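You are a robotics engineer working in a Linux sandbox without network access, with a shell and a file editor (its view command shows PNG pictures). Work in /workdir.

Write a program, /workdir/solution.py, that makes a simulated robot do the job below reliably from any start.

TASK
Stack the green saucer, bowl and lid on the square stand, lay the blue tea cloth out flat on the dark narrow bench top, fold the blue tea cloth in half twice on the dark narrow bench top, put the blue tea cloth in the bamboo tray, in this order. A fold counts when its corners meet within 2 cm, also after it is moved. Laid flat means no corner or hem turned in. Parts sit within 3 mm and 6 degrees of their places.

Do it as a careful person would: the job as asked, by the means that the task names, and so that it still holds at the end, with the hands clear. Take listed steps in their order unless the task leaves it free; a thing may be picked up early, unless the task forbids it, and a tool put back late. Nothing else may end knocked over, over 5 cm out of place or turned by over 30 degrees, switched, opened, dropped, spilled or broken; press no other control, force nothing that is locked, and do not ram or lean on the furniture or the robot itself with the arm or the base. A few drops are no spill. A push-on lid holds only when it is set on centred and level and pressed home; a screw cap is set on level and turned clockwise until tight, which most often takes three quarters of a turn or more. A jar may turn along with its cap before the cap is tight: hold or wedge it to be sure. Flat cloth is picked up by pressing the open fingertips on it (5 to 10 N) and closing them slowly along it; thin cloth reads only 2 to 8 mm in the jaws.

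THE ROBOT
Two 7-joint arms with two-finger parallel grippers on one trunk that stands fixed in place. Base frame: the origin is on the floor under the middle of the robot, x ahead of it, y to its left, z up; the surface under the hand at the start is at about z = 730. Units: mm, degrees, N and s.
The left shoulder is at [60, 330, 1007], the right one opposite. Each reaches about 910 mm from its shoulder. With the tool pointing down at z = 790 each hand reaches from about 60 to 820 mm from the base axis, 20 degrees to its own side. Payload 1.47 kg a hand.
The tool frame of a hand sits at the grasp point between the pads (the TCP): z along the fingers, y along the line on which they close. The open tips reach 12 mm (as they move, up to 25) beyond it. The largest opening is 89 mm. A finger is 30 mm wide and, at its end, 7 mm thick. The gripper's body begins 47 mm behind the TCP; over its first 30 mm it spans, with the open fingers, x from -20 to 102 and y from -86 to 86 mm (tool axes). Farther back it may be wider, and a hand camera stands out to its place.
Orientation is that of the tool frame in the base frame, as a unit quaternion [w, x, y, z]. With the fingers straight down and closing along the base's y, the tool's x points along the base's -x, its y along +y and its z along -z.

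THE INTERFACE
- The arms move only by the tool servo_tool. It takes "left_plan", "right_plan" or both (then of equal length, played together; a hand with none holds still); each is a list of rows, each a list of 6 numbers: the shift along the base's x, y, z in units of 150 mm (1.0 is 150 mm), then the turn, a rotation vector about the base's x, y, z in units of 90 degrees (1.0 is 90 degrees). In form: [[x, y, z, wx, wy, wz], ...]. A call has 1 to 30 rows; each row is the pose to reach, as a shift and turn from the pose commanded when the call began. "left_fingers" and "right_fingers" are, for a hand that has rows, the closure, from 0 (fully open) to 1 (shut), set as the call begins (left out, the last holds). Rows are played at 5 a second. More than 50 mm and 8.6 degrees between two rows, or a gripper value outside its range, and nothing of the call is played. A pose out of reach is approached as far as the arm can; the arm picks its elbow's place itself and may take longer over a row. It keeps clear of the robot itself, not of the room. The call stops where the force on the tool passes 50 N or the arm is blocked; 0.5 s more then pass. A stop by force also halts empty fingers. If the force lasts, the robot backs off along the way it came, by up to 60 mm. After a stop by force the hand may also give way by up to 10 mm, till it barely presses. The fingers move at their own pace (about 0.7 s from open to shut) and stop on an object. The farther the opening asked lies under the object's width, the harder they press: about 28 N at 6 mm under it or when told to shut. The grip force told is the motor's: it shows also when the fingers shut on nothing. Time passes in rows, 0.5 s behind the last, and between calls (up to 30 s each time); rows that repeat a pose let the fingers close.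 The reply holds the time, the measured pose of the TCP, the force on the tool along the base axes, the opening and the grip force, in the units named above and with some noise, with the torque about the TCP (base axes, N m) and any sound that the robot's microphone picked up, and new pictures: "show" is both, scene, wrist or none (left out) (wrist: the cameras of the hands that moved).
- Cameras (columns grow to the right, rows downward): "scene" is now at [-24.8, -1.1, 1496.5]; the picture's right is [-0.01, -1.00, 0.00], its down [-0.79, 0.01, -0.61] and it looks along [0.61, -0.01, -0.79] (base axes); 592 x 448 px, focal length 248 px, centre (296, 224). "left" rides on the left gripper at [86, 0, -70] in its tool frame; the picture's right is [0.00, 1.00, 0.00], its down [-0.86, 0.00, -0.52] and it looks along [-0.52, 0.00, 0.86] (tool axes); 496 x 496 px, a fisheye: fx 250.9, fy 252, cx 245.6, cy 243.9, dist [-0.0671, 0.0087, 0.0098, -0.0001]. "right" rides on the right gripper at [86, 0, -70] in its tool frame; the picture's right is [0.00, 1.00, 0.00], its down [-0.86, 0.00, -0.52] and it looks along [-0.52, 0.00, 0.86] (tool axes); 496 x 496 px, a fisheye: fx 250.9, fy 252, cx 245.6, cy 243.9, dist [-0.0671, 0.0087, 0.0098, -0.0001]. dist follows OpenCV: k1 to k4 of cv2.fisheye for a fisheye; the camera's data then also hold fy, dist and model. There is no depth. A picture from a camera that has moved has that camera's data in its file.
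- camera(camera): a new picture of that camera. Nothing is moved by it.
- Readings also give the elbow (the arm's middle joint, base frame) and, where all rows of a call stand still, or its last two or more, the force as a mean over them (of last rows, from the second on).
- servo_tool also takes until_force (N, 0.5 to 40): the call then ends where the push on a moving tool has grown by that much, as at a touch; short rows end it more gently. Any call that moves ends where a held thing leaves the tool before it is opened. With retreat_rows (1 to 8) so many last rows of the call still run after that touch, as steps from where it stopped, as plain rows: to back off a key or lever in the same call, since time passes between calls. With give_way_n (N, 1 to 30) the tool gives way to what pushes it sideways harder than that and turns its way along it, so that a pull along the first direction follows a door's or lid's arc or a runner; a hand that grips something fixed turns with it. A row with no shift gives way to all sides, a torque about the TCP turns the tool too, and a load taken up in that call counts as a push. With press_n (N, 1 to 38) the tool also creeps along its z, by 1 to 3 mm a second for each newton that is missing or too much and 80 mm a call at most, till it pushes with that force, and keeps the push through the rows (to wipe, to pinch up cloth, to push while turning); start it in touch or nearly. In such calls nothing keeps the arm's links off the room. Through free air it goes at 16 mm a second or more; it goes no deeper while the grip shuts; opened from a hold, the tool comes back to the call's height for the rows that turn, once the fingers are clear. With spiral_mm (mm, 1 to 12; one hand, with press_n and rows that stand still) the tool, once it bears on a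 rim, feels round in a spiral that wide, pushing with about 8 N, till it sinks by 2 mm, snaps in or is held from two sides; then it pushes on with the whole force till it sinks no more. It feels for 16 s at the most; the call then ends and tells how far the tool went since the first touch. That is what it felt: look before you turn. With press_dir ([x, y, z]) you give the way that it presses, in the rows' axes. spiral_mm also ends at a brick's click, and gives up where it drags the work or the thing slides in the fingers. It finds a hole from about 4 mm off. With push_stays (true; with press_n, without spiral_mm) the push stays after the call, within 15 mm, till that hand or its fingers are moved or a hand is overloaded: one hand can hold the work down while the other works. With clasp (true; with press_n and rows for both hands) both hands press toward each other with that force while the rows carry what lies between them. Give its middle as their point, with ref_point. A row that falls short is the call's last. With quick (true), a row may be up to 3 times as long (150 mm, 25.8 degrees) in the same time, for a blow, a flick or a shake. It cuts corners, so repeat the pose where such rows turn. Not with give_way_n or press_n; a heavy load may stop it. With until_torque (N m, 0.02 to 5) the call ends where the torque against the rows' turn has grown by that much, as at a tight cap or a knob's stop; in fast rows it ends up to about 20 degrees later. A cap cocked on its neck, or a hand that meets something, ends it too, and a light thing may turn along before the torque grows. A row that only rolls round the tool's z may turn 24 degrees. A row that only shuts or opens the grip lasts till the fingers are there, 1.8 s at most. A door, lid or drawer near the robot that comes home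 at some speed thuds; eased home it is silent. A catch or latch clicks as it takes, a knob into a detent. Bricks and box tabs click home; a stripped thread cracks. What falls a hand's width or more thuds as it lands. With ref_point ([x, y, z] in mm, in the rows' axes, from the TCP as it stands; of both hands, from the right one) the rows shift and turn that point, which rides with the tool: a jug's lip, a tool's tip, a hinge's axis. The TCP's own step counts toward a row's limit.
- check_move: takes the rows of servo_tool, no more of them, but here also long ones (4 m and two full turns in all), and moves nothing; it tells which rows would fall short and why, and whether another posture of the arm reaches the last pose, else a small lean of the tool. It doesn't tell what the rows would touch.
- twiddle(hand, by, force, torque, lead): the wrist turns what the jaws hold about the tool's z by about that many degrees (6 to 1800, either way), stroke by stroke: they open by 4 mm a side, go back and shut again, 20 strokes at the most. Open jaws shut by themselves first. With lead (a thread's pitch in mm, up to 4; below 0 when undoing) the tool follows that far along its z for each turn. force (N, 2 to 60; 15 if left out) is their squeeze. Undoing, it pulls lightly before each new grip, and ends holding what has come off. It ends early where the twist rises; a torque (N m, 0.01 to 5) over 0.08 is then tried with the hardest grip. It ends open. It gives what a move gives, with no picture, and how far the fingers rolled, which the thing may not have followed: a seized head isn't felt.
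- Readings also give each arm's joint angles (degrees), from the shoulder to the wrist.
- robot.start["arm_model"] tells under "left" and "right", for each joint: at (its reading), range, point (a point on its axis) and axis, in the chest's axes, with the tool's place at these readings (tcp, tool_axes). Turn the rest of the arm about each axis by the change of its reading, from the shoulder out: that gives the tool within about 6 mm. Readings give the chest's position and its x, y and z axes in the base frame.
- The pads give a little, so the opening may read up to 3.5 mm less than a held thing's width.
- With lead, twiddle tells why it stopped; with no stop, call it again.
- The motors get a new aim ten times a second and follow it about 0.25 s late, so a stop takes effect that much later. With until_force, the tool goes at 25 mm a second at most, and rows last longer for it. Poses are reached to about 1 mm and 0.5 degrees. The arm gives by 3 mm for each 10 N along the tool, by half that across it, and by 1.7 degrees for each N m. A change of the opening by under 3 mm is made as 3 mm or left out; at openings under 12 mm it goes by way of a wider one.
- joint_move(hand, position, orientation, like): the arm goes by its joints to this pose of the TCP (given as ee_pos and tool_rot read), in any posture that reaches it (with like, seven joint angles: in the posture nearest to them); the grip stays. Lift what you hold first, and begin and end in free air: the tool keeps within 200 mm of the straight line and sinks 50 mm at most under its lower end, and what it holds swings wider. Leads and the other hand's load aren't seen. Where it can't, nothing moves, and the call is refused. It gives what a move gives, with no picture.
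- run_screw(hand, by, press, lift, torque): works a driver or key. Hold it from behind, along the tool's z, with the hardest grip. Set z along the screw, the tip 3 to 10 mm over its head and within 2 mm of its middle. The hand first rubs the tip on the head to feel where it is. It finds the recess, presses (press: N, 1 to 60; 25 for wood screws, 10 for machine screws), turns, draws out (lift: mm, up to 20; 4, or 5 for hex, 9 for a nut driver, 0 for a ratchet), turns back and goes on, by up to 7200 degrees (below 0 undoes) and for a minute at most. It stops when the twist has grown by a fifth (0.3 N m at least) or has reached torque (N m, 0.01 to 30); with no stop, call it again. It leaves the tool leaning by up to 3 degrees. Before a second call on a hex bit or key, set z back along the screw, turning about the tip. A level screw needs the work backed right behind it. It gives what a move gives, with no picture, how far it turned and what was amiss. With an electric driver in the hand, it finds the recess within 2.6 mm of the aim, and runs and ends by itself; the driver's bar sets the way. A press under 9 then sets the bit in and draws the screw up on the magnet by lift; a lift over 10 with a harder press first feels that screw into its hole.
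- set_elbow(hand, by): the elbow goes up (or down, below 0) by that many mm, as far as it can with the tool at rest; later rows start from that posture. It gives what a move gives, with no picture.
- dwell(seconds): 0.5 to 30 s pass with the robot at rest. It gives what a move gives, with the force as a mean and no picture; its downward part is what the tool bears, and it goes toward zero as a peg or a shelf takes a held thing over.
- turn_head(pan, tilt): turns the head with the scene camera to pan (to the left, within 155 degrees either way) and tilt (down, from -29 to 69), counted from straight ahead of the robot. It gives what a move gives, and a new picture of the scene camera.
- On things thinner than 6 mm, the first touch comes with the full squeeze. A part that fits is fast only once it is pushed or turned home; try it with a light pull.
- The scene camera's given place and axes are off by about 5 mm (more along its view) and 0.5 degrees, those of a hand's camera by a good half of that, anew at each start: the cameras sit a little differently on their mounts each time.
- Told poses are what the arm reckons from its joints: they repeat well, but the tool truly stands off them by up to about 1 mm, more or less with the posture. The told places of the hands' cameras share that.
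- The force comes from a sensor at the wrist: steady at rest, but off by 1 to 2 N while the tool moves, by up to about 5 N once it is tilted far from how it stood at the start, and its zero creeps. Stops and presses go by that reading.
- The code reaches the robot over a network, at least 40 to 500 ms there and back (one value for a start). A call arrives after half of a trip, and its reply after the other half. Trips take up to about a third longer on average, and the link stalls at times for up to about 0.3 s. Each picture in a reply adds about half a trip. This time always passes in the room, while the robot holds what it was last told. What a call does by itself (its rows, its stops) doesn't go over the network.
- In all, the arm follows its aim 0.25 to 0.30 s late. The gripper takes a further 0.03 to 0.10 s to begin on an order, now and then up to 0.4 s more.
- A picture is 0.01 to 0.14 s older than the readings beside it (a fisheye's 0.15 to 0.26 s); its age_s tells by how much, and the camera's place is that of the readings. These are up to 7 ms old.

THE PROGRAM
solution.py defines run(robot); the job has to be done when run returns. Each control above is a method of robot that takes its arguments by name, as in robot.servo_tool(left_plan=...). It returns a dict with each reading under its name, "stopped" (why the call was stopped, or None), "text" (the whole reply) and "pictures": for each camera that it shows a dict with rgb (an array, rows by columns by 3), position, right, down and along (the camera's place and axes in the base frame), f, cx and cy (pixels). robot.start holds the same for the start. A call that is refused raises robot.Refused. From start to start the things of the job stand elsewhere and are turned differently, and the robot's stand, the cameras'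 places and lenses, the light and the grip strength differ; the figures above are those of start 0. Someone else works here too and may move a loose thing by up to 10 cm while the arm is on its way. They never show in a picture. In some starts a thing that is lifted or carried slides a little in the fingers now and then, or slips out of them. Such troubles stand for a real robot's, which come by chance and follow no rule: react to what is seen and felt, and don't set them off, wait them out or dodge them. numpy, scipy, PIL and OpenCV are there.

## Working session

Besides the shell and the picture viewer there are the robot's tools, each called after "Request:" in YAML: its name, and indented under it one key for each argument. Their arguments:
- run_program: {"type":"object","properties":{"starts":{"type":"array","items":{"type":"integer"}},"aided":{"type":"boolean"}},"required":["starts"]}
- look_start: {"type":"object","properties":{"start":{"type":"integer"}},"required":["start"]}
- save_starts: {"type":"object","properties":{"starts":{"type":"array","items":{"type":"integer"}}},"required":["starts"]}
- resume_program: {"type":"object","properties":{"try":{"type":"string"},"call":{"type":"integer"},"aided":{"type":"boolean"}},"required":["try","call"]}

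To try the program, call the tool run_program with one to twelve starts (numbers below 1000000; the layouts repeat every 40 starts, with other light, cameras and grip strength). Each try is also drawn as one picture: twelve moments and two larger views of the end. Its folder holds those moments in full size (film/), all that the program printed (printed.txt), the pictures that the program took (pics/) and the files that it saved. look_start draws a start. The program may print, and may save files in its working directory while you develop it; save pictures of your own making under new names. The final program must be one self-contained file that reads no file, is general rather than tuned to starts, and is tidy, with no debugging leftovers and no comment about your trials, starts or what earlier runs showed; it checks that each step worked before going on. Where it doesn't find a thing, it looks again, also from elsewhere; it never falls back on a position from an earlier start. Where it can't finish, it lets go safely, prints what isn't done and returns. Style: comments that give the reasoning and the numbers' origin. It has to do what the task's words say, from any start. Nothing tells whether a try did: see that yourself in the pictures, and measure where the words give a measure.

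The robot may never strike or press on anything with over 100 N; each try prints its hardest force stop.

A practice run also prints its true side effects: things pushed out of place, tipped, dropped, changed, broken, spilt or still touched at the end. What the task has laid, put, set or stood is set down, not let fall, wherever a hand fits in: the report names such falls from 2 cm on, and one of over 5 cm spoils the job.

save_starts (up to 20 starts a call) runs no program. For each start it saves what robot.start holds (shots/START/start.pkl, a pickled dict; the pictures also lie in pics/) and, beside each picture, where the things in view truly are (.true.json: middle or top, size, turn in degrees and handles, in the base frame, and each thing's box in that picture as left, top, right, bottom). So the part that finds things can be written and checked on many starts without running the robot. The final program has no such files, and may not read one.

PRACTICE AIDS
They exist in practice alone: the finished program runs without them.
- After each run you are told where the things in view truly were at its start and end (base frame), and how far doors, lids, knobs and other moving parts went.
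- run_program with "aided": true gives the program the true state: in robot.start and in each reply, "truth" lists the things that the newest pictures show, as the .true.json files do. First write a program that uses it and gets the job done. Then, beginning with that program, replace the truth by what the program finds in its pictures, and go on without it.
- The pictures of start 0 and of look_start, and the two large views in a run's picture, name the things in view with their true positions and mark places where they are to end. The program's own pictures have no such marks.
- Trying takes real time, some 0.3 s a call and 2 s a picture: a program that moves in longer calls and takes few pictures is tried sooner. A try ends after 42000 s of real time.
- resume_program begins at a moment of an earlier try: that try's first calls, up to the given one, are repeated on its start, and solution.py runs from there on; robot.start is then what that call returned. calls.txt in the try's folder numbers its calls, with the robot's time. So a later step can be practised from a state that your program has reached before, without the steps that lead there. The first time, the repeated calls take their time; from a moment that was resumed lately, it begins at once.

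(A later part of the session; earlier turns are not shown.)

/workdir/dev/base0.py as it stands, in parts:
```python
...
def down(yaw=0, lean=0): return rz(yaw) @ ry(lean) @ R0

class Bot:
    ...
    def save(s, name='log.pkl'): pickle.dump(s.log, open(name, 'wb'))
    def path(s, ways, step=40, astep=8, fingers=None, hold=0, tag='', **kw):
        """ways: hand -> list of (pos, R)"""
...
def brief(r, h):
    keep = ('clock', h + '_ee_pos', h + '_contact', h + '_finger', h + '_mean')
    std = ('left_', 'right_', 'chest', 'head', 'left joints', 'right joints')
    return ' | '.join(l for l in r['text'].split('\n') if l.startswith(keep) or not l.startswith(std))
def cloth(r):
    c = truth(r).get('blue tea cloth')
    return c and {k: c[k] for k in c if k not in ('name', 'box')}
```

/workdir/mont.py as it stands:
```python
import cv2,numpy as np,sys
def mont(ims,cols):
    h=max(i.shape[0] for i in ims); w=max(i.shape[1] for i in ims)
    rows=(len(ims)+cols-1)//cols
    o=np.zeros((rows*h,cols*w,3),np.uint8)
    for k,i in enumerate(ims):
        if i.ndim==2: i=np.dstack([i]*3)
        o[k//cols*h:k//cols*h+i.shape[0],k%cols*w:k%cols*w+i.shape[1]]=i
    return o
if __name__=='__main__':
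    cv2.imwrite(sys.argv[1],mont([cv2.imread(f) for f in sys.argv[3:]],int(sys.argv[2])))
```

View /workdir/v/a.png

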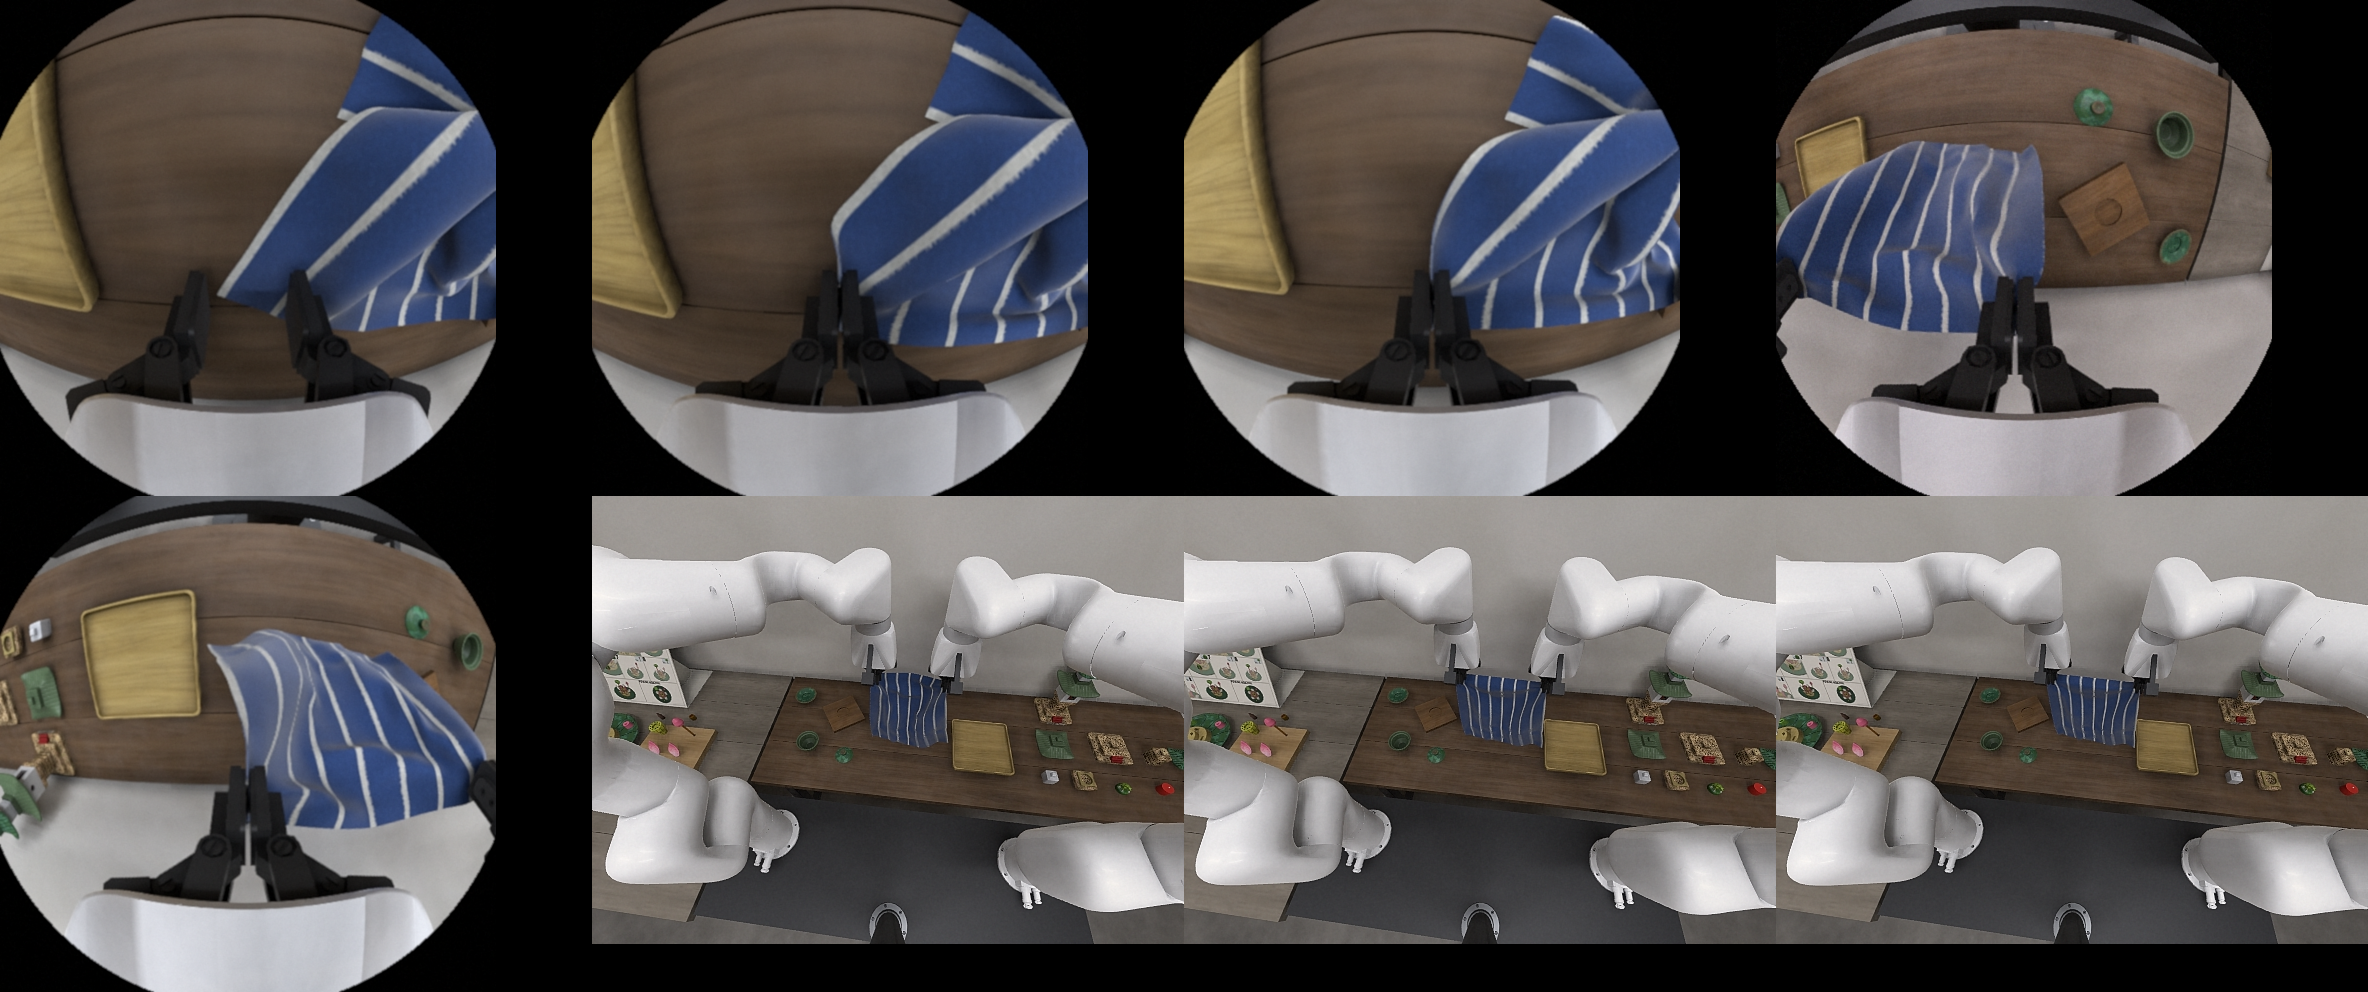

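```bash
cd /workdir && cat runs/006_start1/calls.txt | tail -7; cat > dev/e4.py <<'E'
def run(robot):
    b = Bot(robot)
    t0=time.time()
    w=104
    def both(pts, **kw):
        return b.path({'left': [([x, w+5, z], down(0)) for x,z in pts], 'right': [([x, -w+5, z], down(0)) for x,z in pts]}, **kw)
    r=both([(560,1030)], step=20, hold=2, show='scene'); print(cloth(r))
    r=both([(540,1000),(500,965),(440,900)], step=20, show='scene'); print(cloth(r))
    r=both([(370,820),(320,775),(280,762)], step=20, hold=1, show='both'); print(brief(r,'left'), cloth(r))
    r=both([(280,762)], hold=3, fingers={'left':0.6,'right':0.6}, show='both'); print(cloth(r))
    r=both([(260,800),(330,950)], step=25, hold=2, show='both'); print(cloth(r))
    print(time.time()-t0)
    b.save()
E
cat dev/base0.py dev/e4.py > solution.py
```

```text
12 28.3 s servo_tool
13 30.3 s servo_tool
14 34.6 s servo_tool
15 37.0 s servo_tool
16 38.8 s servo_tool
17 40.6 s servo_tool
18 42.5 s servo_tool
```

Request:
resume_program:
  try: "006_start1"
  call: 16
  aided: true

```text
start 1: the program ran to its end; ended at 56 s after 5 calls; force stops 0; side effects: none; picture: runs/007_start1/film.png
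truly, at the start (base frame, mm): square brewing stand middle [482.0, 231.0, 737.0], turned -56.0 degrees; green saucer middle [543.0, 388.0, 739.0], turned 115.0 degrees; brewing bowl middle [338.0, 314.0, 753.0], turned 161.0 degrees; brewing bowl lid middle [320.0, 195.0, 743.0], turned -113.0 degrees; blue tea cloth middle [406.0, 15.0, 746.0], its own corners [[394.0, -30.0, 731.0], [380.0, 67.0, 732.0], [483.0, 100.0, 731.0], [424.0, -120.0, 731.0]], 35% lying open; dark narrow bench top top [424.0, -265.0, 730.0], turned -90.0 degrees; cloth tray top [400.0, -255.0, 735.0], turned -90.0 degrees; bamboo tray middle [400.0, -255.0, 739.0], turned -90.0 degrees
truly, at the end (base frame, mm): square brewing stand middle [482.0, 231.0, 737.0], turned -56.0 degrees; green saucer middle [543.0, 388.0, 739.0], turned 115.0 degrees; brewing bowl middle [338.0, 314.0, 753.0], turned 161.0 degrees; brewing bowl lid middle [320.0, 195.0, 743.0], turned -113.0 degrees; blue tea cloth middle [367.0, -4.0, 735.0], its own corners [[452.0, -159.0, 731.0], [505.0, 98.0, 743.0], [284.0, 113.0, 755.0], [295.0, -104.0, 731.0]], 72% lying open; dark narrow bench top top [424.0, -265.0, 730.0], turned -90.0 degrees; cloth tray top [400.0, -255.0, 735.0], turned -90.0 degrees; bamboo tray middle [400.0, -255.0, 739.0], turned -90.0 degrees; upper lantern storey middle [310.0, -455.0, 750.0], turned -90.0 degrees
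{'centre': [542.0, 1.0, 894.0], 'corners': [[512.0, 112.0, 814.0], [500.0, -140.0, 785.0], [585.0, -99.0, 1011.0], [588.0, 105.0, 1007.0]], 'top_z': 1019.0, 'own_corners': [[500.0, -140.0, 785.0], [524.0, 114.0, 769.0], [573.0, 110.0, 1006.0], [568.0, -99.0, 1005.0]], 'lies_open': 0.24}
{'centre': [450.0, -1.0, 787.0], 'corners': [[409.0, -128.0, 731.0], [474.0, -146.0, 731.0], [513.0, 108.0, 741.0], [419.0, 122.0, 792.0]], 'top_z': 890.0, 'own_corners': [[474.0, -146.0, 731.0], [513.0, 108.0, 741.0], [453.0, 109.0, 877.0], [447.0, -99.0, 875.0]], 'lies_open': 0.28}
clock: 48.7 | left_ee_pos: [279.0, 109.4, 762.2] | left_contact_force: [0.3, -0.6, 0.3] | left_finger_gap: 2.3 | left_finger_force: 3.1 {'centre': [368.0, -5.0, 734.0], 'corners': [[253.0, -100.0, 745.0], [460.0, -159.0, 731.0], [505.0, 98.0, 743.0], [273.0, 119.0, 736.0]], 'top_z': 753.0, 'own_corners': [[460.0, -159.0, 731.0], [505.0, 98.0, 743.0], [293.0, 110.0, 739.0], [288.0, -100.0, 737.0]], 'lies_open': 0.73}
{'centre': [367.0, -3.0, 735.0], 'corners': [[252.0, -83.0, 743.0], [452.0, -159.0, 731.0], [505.0, 98.0, 743.0], [271.0, 117.0, 739.0]], 'top_z': 760.0, 'own_corners': [[452.0, -159.0, 731.0], [505.0, 98.0, 743.0], [291.0, 110.0, 754.0], [284.0, -100.0, 735.0]], 'lies_open': 0.72}
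{'centre': [367.0, -4.0, 735.0], 'corners': [[263.0, -93.0, 746.0], [452.0, -159.0, 731.0], [505.0, 98.0, 743.0], [269.0, 119.0, 735.0]], 'top_z': 759.0, 'own_corners': [[452.0, -159.0, 731.0], [505.0, 98.0, 743.0], [284.0, 113.0, 755.0], [295.0, -104.0, 731.0]], 'lies_open': 0.72}
40.93867778778076
```

```bash
cd /workdir && ls runs/007_start1/pics/*.png | tr '\n' ' '; python3 mont.py v/a.png 3 $(ls runs/007_start1/pics/*.png | tail -9)
```

```text
runs/007_start1/pics/023_scene.png runs/007_start1/pics/024_scene.png runs/007_start1/pics/025_scene.png runs/007_start1/pics/026_left.png runs/007_start1/pics/026_right.png runs/007_start1/pics/026_scene.png runs/007_start1/pics/027_left.png runs/007_start1/pics/027_right.png runs/007_start1/pics/027_scene.png runs/007_start1/pics/028_left.png runs/007_start1/pics/028_right.png runs/007_start1/pics/028_scene.png 
```

View /workdir/v/a.png

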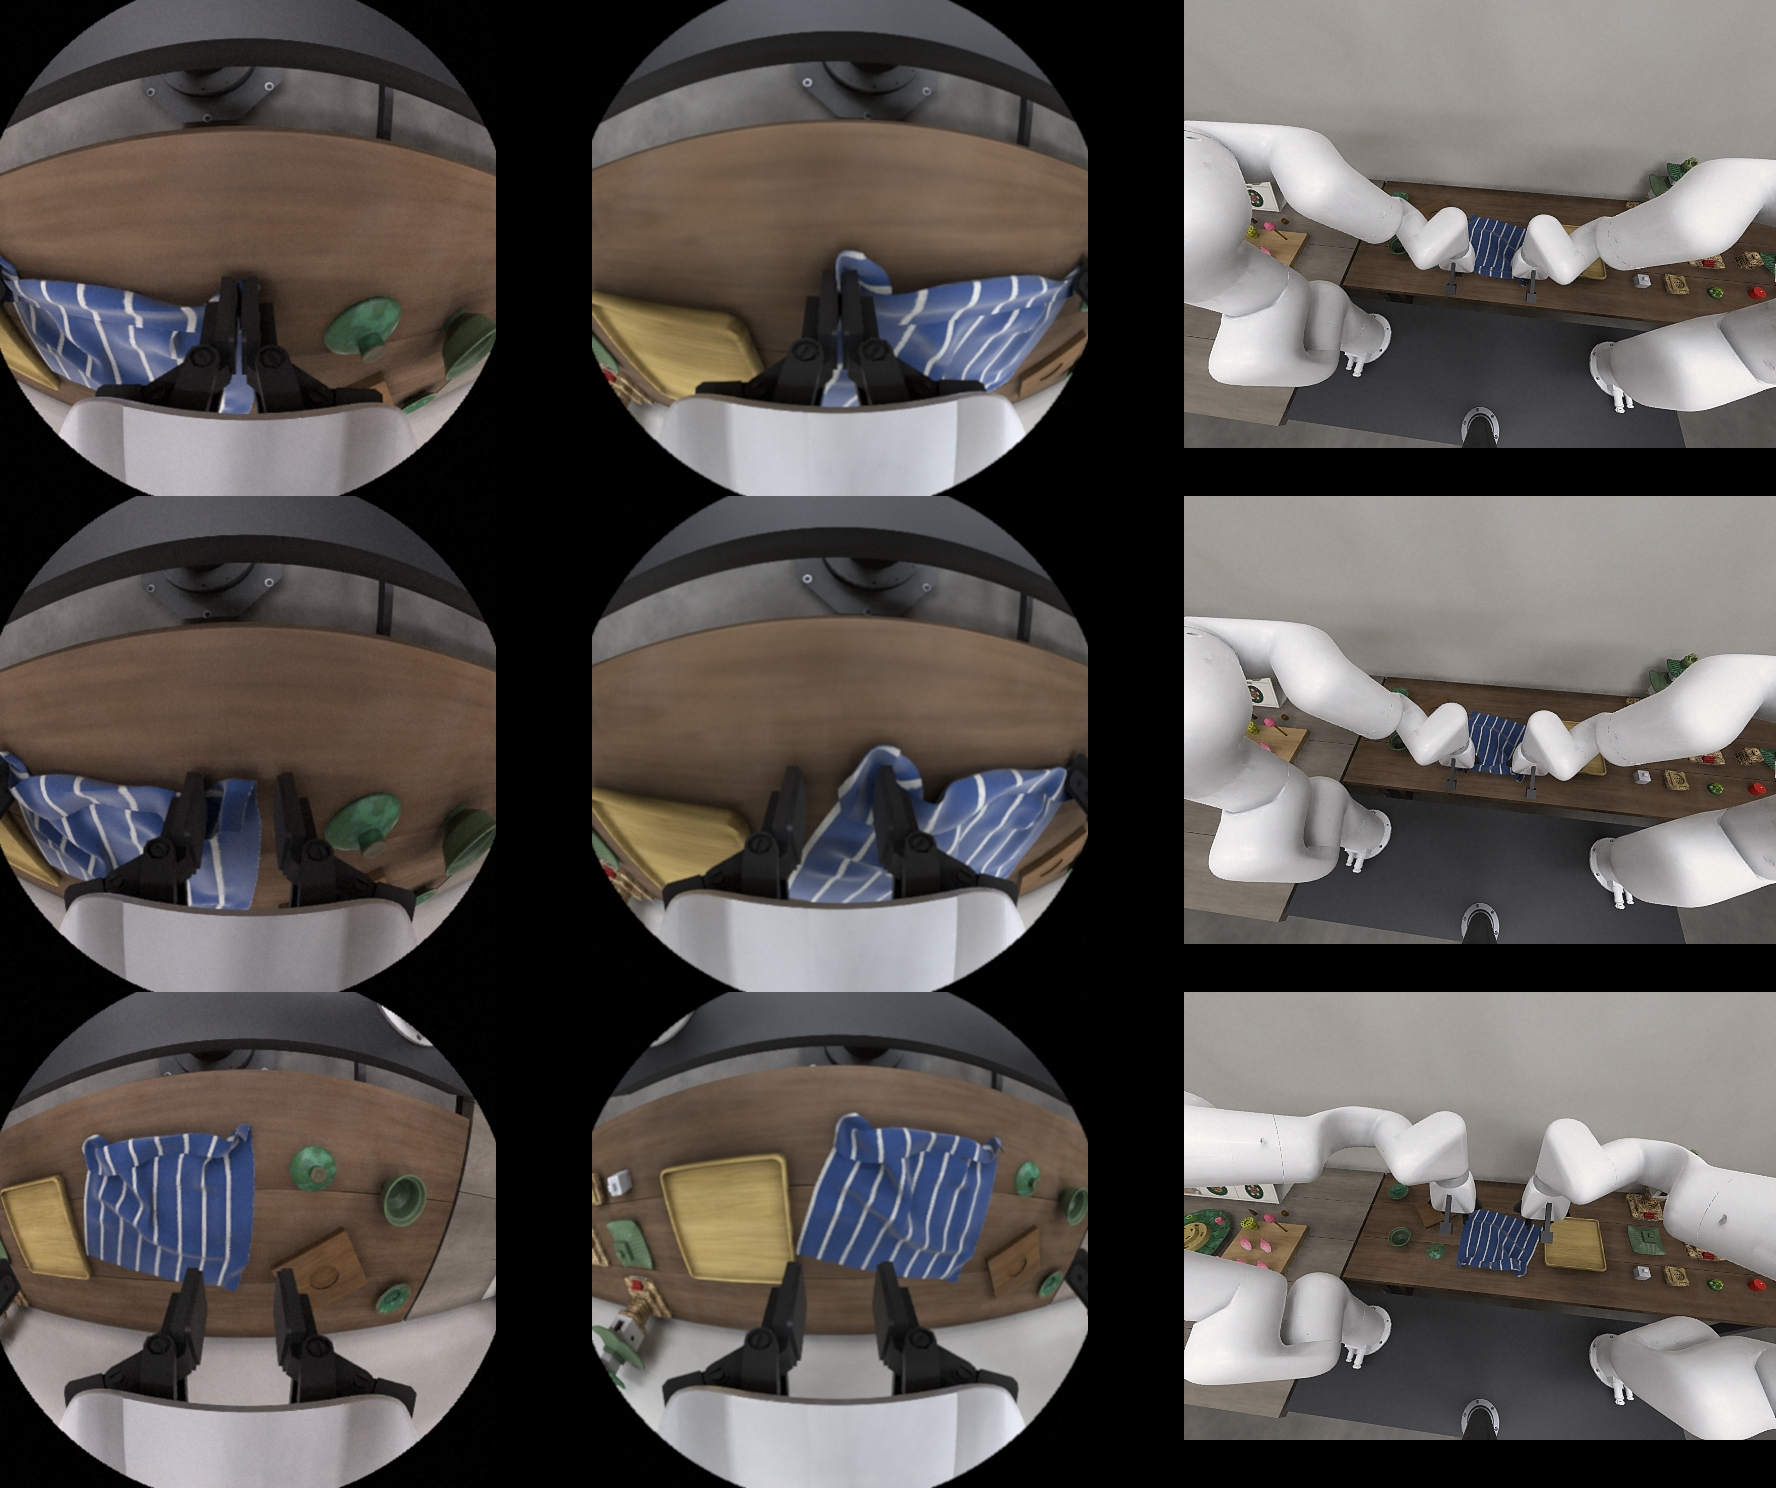

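```bash
cd /workdir && cat > dev/e4.py <<'E'
def run(robot):
    b = Bot(robot)
    t0=time.time()
    w=107
    def both(pts, **kw):
        return b.path({'left': [([x, w+5, z], down(0)) for x,z in pts], 'right': [([x, -w+5, z], down(0)) for x,z in pts]}, **kw)
    r=both([(300,1030)], step=20, hold=2, show='scene'); print(cloth(r))
    r=both([(310,1000),(340,965),(400,900)], step=20, show='scene'); print(cloth(r))
    r=both([(470,820),(520,775),(560,762)], step=20, hold=1, show='both'); print(brief(r,'left'), cloth(r))
    r=both([(560,762)], hold=3, fingers={'left':0.75,'right':0.75}, show='both'); print(cloth(r))
    r=both([(560,800),(460,950)], step=25, hold=2, show='both'); print(cloth(r))
    print(time.time()-t0)
    b.save()
E
cat dev/base0.py dev/e4.py > solution.py
```

```text
(no output)
```

Request:
resume_program:
  try: "006_start1"
  call: 16
  aided: true

```text
start 1: the program ran to its end; ended at 55 s after 5 calls; force stops 0; side effects: none; picture: runs/008_start1/film.png
truly, at the start (base frame, mm): square brewing stand middle [482.0, 231.0, 737.0], turned -56.0 degrees; green saucer middle [543.0, 388.0, 739.0], turned 115.0 degrees; brewing bowl middle [338.0, 314.0, 753.0], turned 161.0 degrees; brewing bowl lid middle [320.0, 195.0, 743.0], turned -113.0 degrees; blue tea cloth middle [406.0, 15.0, 746.0], its own corners [[394.0, -30.0, 731.0], [380.0, 67.0, 732.0], [483.0, 100.0, 731.0], [424.0, -120.0, 731.0]], 35% lying open; dark narrow bench top top [424.0, -265.0, 730.0], turned -90.0 degrees; cloth tray top [400.0, -255.0, 735.0], turned -90.0 degrees; bamboo tray middle [400.0, -255.0, 739.0], turned -90.0 degrees
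truly, at the end (base frame, mm): square brewing stand middle [482.0, 231.0, 737.0], turned -56.0 degrees; green saucer middle [543.0, 388.0, 739.0], turned 115.0 degrees; brewing bowl middle [338.0, 314.0, 753.0], turned 161.0 degrees; brewing bowl lid middle [320.0, 195.0, 743.0], turned -113.0 degrees; blue tea cloth middle [454.0, 4.0, 731.0], its own corners [[316.0, -135.0, 732.0], [328.0, 130.0, 731.0], [585.0, 120.0, 733.0], [579.0, -120.0, 731.0]], 94% lying open; dark narrow bench top top [424.0, -265.0, 730.0], turned -90.0 degrees; cloth tray top [400.0, -255.0, 735.0], turned -90.0 degrees; bamboo tray middle [400.0, -255.0, 739.0], turned -90.0 degrees; upper lantern storey middle [310.0, -455.0, 750.0], turned -90.0 degrees; large lantern roof middle [435.0, -500.0, 753.0], turned -90.0 degrees
{'centre': [289.0, -2.0, 895.0], 'corners': [[254.0, -144.0, 784.0], [324.0, -102.0, 1011.0], [319.0, 113.0, 1014.0], [285.0, 122.0, 879.0]], 'top_z': 1020.0, 'own_corners': [[254.0, -144.0, 784.0], [296.0, 110.0, 767.0], [314.0, 113.0, 1007.0], [307.0, -103.0, 1005.0]], 'lies_open': 0.19}
{'centre': [366.0, -1.0, 784.0], 'corners': [[285.0, 118.0, 731.0], [277.0, -147.0, 732.0], [425.0, -102.0, 881.0], [419.0, 114.0, 884.0]], 'top_z': 890.0, 'own_corners': [[277.0, -147.0, 732.0], [285.0, 118.0, 731.0], [414.0, 113.0, 876.0], [408.0, -102.0, 875.0]], 'lies_open': 0.51}
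clock: 48.5 | left_ee_pos: [559.9, 112.2, 761.7] | left_contact_force: [-0.1, -1.5, 0.4] | left_finger_gap: 3.1 | left_finger_force: 4.7 {'centre': [453.0, 5.0, 732.0], 'corners': [[327.0, 130.0, 731.0], [316.0, -134.0, 732.0], [584.0, -102.0, 743.0], [579.0, 113.0, 746.0]], 'top_z': 751.0, 'own_corners': [[316.0, -134.0, 732.0], [327.0, 130.0, 731.0], [574.0, 113.0, 738.0], [567.0, -102.0, 737.0]], 'lies_open': 0.92}
{'centre': [453.0, 4.0, 731.0], 'corners': [[328.0, 130.0, 731.0], [316.0, -135.0, 732.0], [579.0, -110.0, 743.0], [585.0, 120.0, 734.0]], 'top_z': 752.0, 'own_corners': [[316.0, -135.0, 732.0], [328.0, 130.0, 731.0], [585.0, 120.0, 734.0], [569.0, -113.0, 734.0]], 'lies_open': 0.93}
{'centre': [454.0, 4.0, 731.0], 'corners': [[328.0, 130.0, 731.0], [316.0, -135.0, 732.0], [579.0, -120.0, 731.0], [585.0, 120.0, 733.0]], 'top_z': 747.0, 'own_corners': [[316.0, -135.0, 732.0], [328.0, 130.0, 731.0], [585.0, 120.0, 733.0], [579.0, -120.0, 731.0]], 'lies_open': 0.94}
35.83613967895508
```

```bash
cd /workdir && python3 mont.py v/a.png 3 $(ls runs/008_start1/pics/*.png | tail -9)
```

```text
(no output)
```

View /workdir/v/a.png

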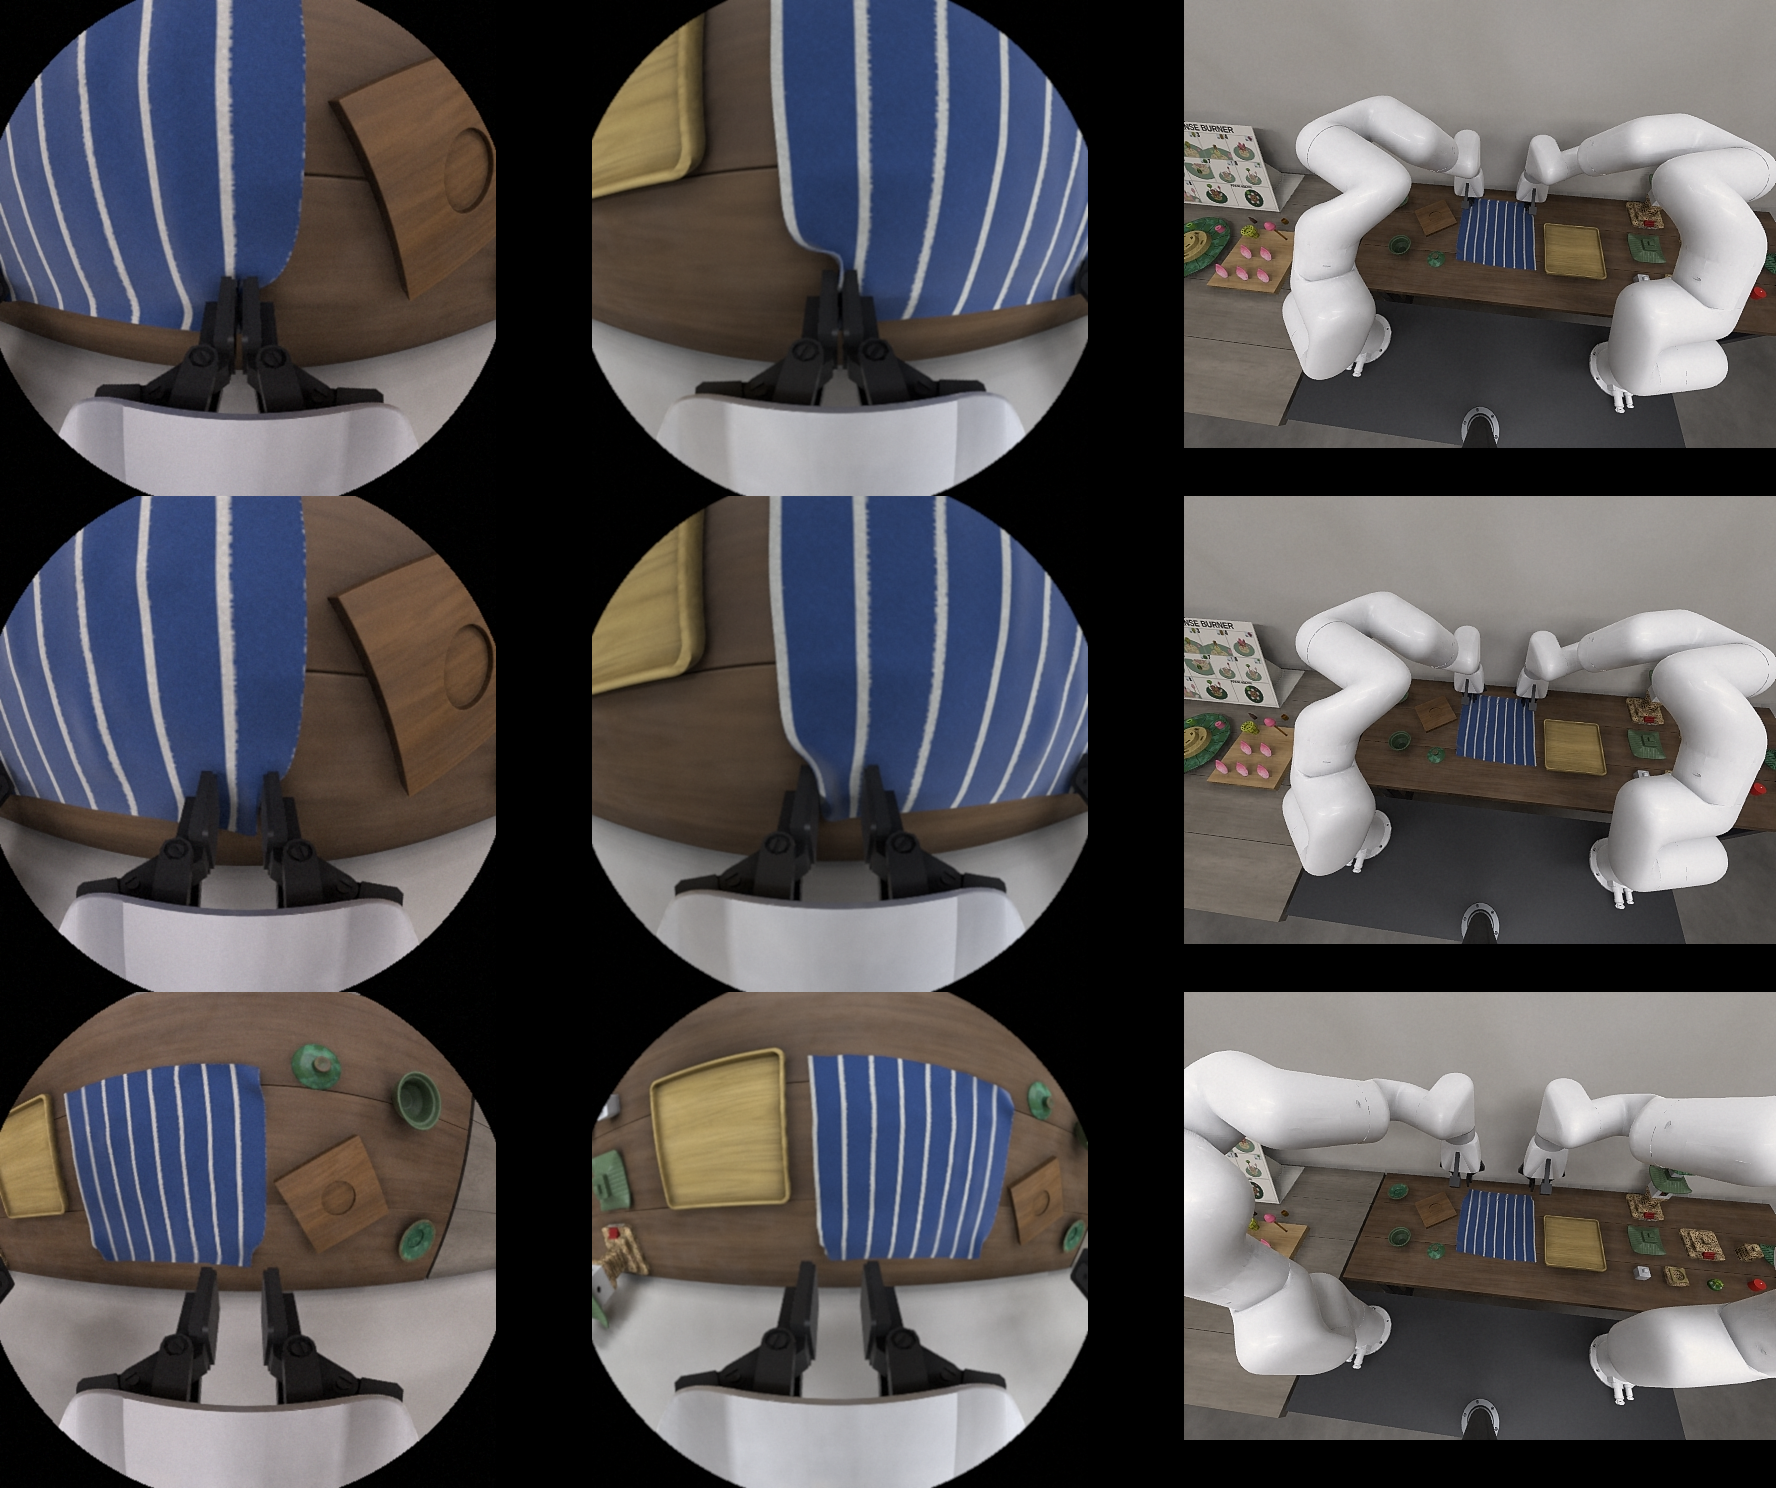

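```bash
cd /workdir && cat > dev/e5.py <<'E'
def run(robot):
    b = Bot(robot)
    t0=time.time()
    L,R=b.cmd['left'][0],b.cmd['right'][0]
    def both(ds, **kw):
        return b.path({'left': [(L+[x, y, z], down(0)) for x,y,z in ds], 'right': [(R+[x, -y, z], down(0)) for x,y,z in ds]}, **kw)
    r=both([(0,0,-3)], hold=1); print(brief(r,'left'),brief(r,'right'))
    r=both([(0,4,-3),(0,8,-3),(0,12,-3)], fingers={'left':0.75,'right':0.75}, show='wrist'); print(cloth(r))
    r=both([(0,50,-3)], step=8, show='wrist'); print(brief(r,'left'),cloth(r))
    r=both([(0,50,40),(-100,0,190)], step=35, hold=2, show='both'); print(cloth(r))
    print(time.time()-t0)
    b.save()
E
cat dev/base0.py dev/e5.py > solution.py; cat > last.sh <<'E'
#!/bin/bash
# montage of the last N pictures of the newest run: last.sh N cols
d=$(ls -d runs/*_start* | sort -V | tail -1)
python3 mont.py v/a.png ${2:-3} $(ls $d/pics/*.png | tail -${1:-9})
echo $d
E
chmod +x last.sh
```

```text
(no output)
```

Request:
resume_program:
  try: "008_start1"
  call: 19
  aided: true

```text
start 1: the program ran to its end; ended at 58 s after 4 calls; force stops 0; side effects: none; picture: runs/009_start1/film.png
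truly, at the start (base frame, mm): square brewing stand middle [482.0, 231.0, 737.0], turned -56.0 degrees; green saucer middle [543.0, 388.0, 739.0], turned 115.0 degrees; brewing bowl middle [338.0, 314.0, 753.0], turned 161.0 degrees; brewing bowl lid middle [320.0, 195.0, 743.0], turned -113.0 degrees; blue tea cloth middle [406.0, 15.0, 746.0], its own corners [[394.0, -30.0, 731.0], [380.0, 67.0, 732.0], [483.0, 100.0, 731.0], [424.0, -120.0, 731.0]], 35% lying open; dark narrow bench top top [424.0, -265.0, 730.0], turned -90.0 degrees; cloth tray top [400.0, -255.0, 735.0], turned -90.0 degrees; bamboo tray middle [400.0, -255.0, 739.0], turned -90.0 degrees
truly, at the end (base frame, mm): square brewing stand middle [482.0, 231.0, 737.0], turned -56.0 degrees; green saucer middle [543.0, 388.0, 739.0], turned 115.0 degrees; brewing bowl middle [338.0, 314.0, 753.0], turned 161.0 degrees; brewing bowl lid middle [320.0, 195.0, 743.0], turned -113.0 degrees; blue tea cloth middle [454.0, 5.0, 731.0], its own corners [[317.0, -134.0, 732.0], [328.0, 130.0, 731.0], [588.0, 139.0, 731.0], [585.0, -125.0, 731.0]], 96% lying open; dark narrow bench top top [424.0, -265.0, 730.0], turned -90.0 degrees; cloth tray top [400.0, -255.0, 735.0], turned -90.0 degrees; bamboo tray middle [400.0, -255.0, 739.0], turned -90.0 degrees; upper lantern storey middle [310.0, -455.0, 750.0], turned -90.0 degrees; large lantern roof middle [435.0, -500.0, 753.0], turned -90.0 degrees
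clock: 50.3 | left_ee_pos: [559.8, 112.1, 759.3] | left_contact_force: [0.2, -1.2, 1.0] | left_finger_gap: 3.1 | left_finger_force: 4.4 clock: 50.3 | right_ee_pos: [560.5, -101.7, 759.3] | right_contact_force: [-0.4, 1.0, 0.7] | right_finger_gap: 2.1 | right_finger_force: 24.1
{'centre': [454.0, 5.0, 731.0], 'corners': [[328.0, 130.0, 731.0], [317.0, -134.0, 732.0], [579.0, -120.0, 731.0], [584.0, 134.0, 732.0]], 'top_z': 744.0, 'own_corners': [[317.0, -134.0, 732.0], [328.0, 130.0, 731.0], [584.0, 134.0, 732.0], [579.0, -120.0, 731.0]], 'lies_open': 0.95}
clock: 54.0 | left_ee_pos: [559.6, 162.4, 758.8] | left_contact_force: [-0.1, -0.4, -0.1] | left_finger_gap: 22.1 | left_finger_force: 0.1 {'centre': [454.0, 5.0, 731.0], 'corners': [[328.0, 130.0, 731.0], [317.0, -134.0, 732.0], [585.0, -125.0, 731.0], [588.0, 139.0, 731.0]], 'top_z': 744.0, 'own_corners': [[317.0, -134.0, 732.0], [328.0, 130.0, 731.0], [588.0, 139.0, 731.0], [585.0, -125.0, 731.0]], 'lies_open': 0.96}
{'centre': [454.0, 5.0, 731.0], 'corners': [[328.0, 130.0, 731.0], [317.0, -134.0, 732.0], [585.0, -125.0, 731.0], [588.0, 139.0, 731.0]], 'top_z': 744.0, 'own_corners': [[317.0, -134.0, 732.0], [328.0, 130.0, 731.0], [588.0, 139.0, 731.0], [585.0, -125.0, 731.0]], 'lies_open': 0.96}
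17.740524768829346
```

```bash
cd /workdir && ./last.sh 7 4
```

```text
runs/009_start1
```

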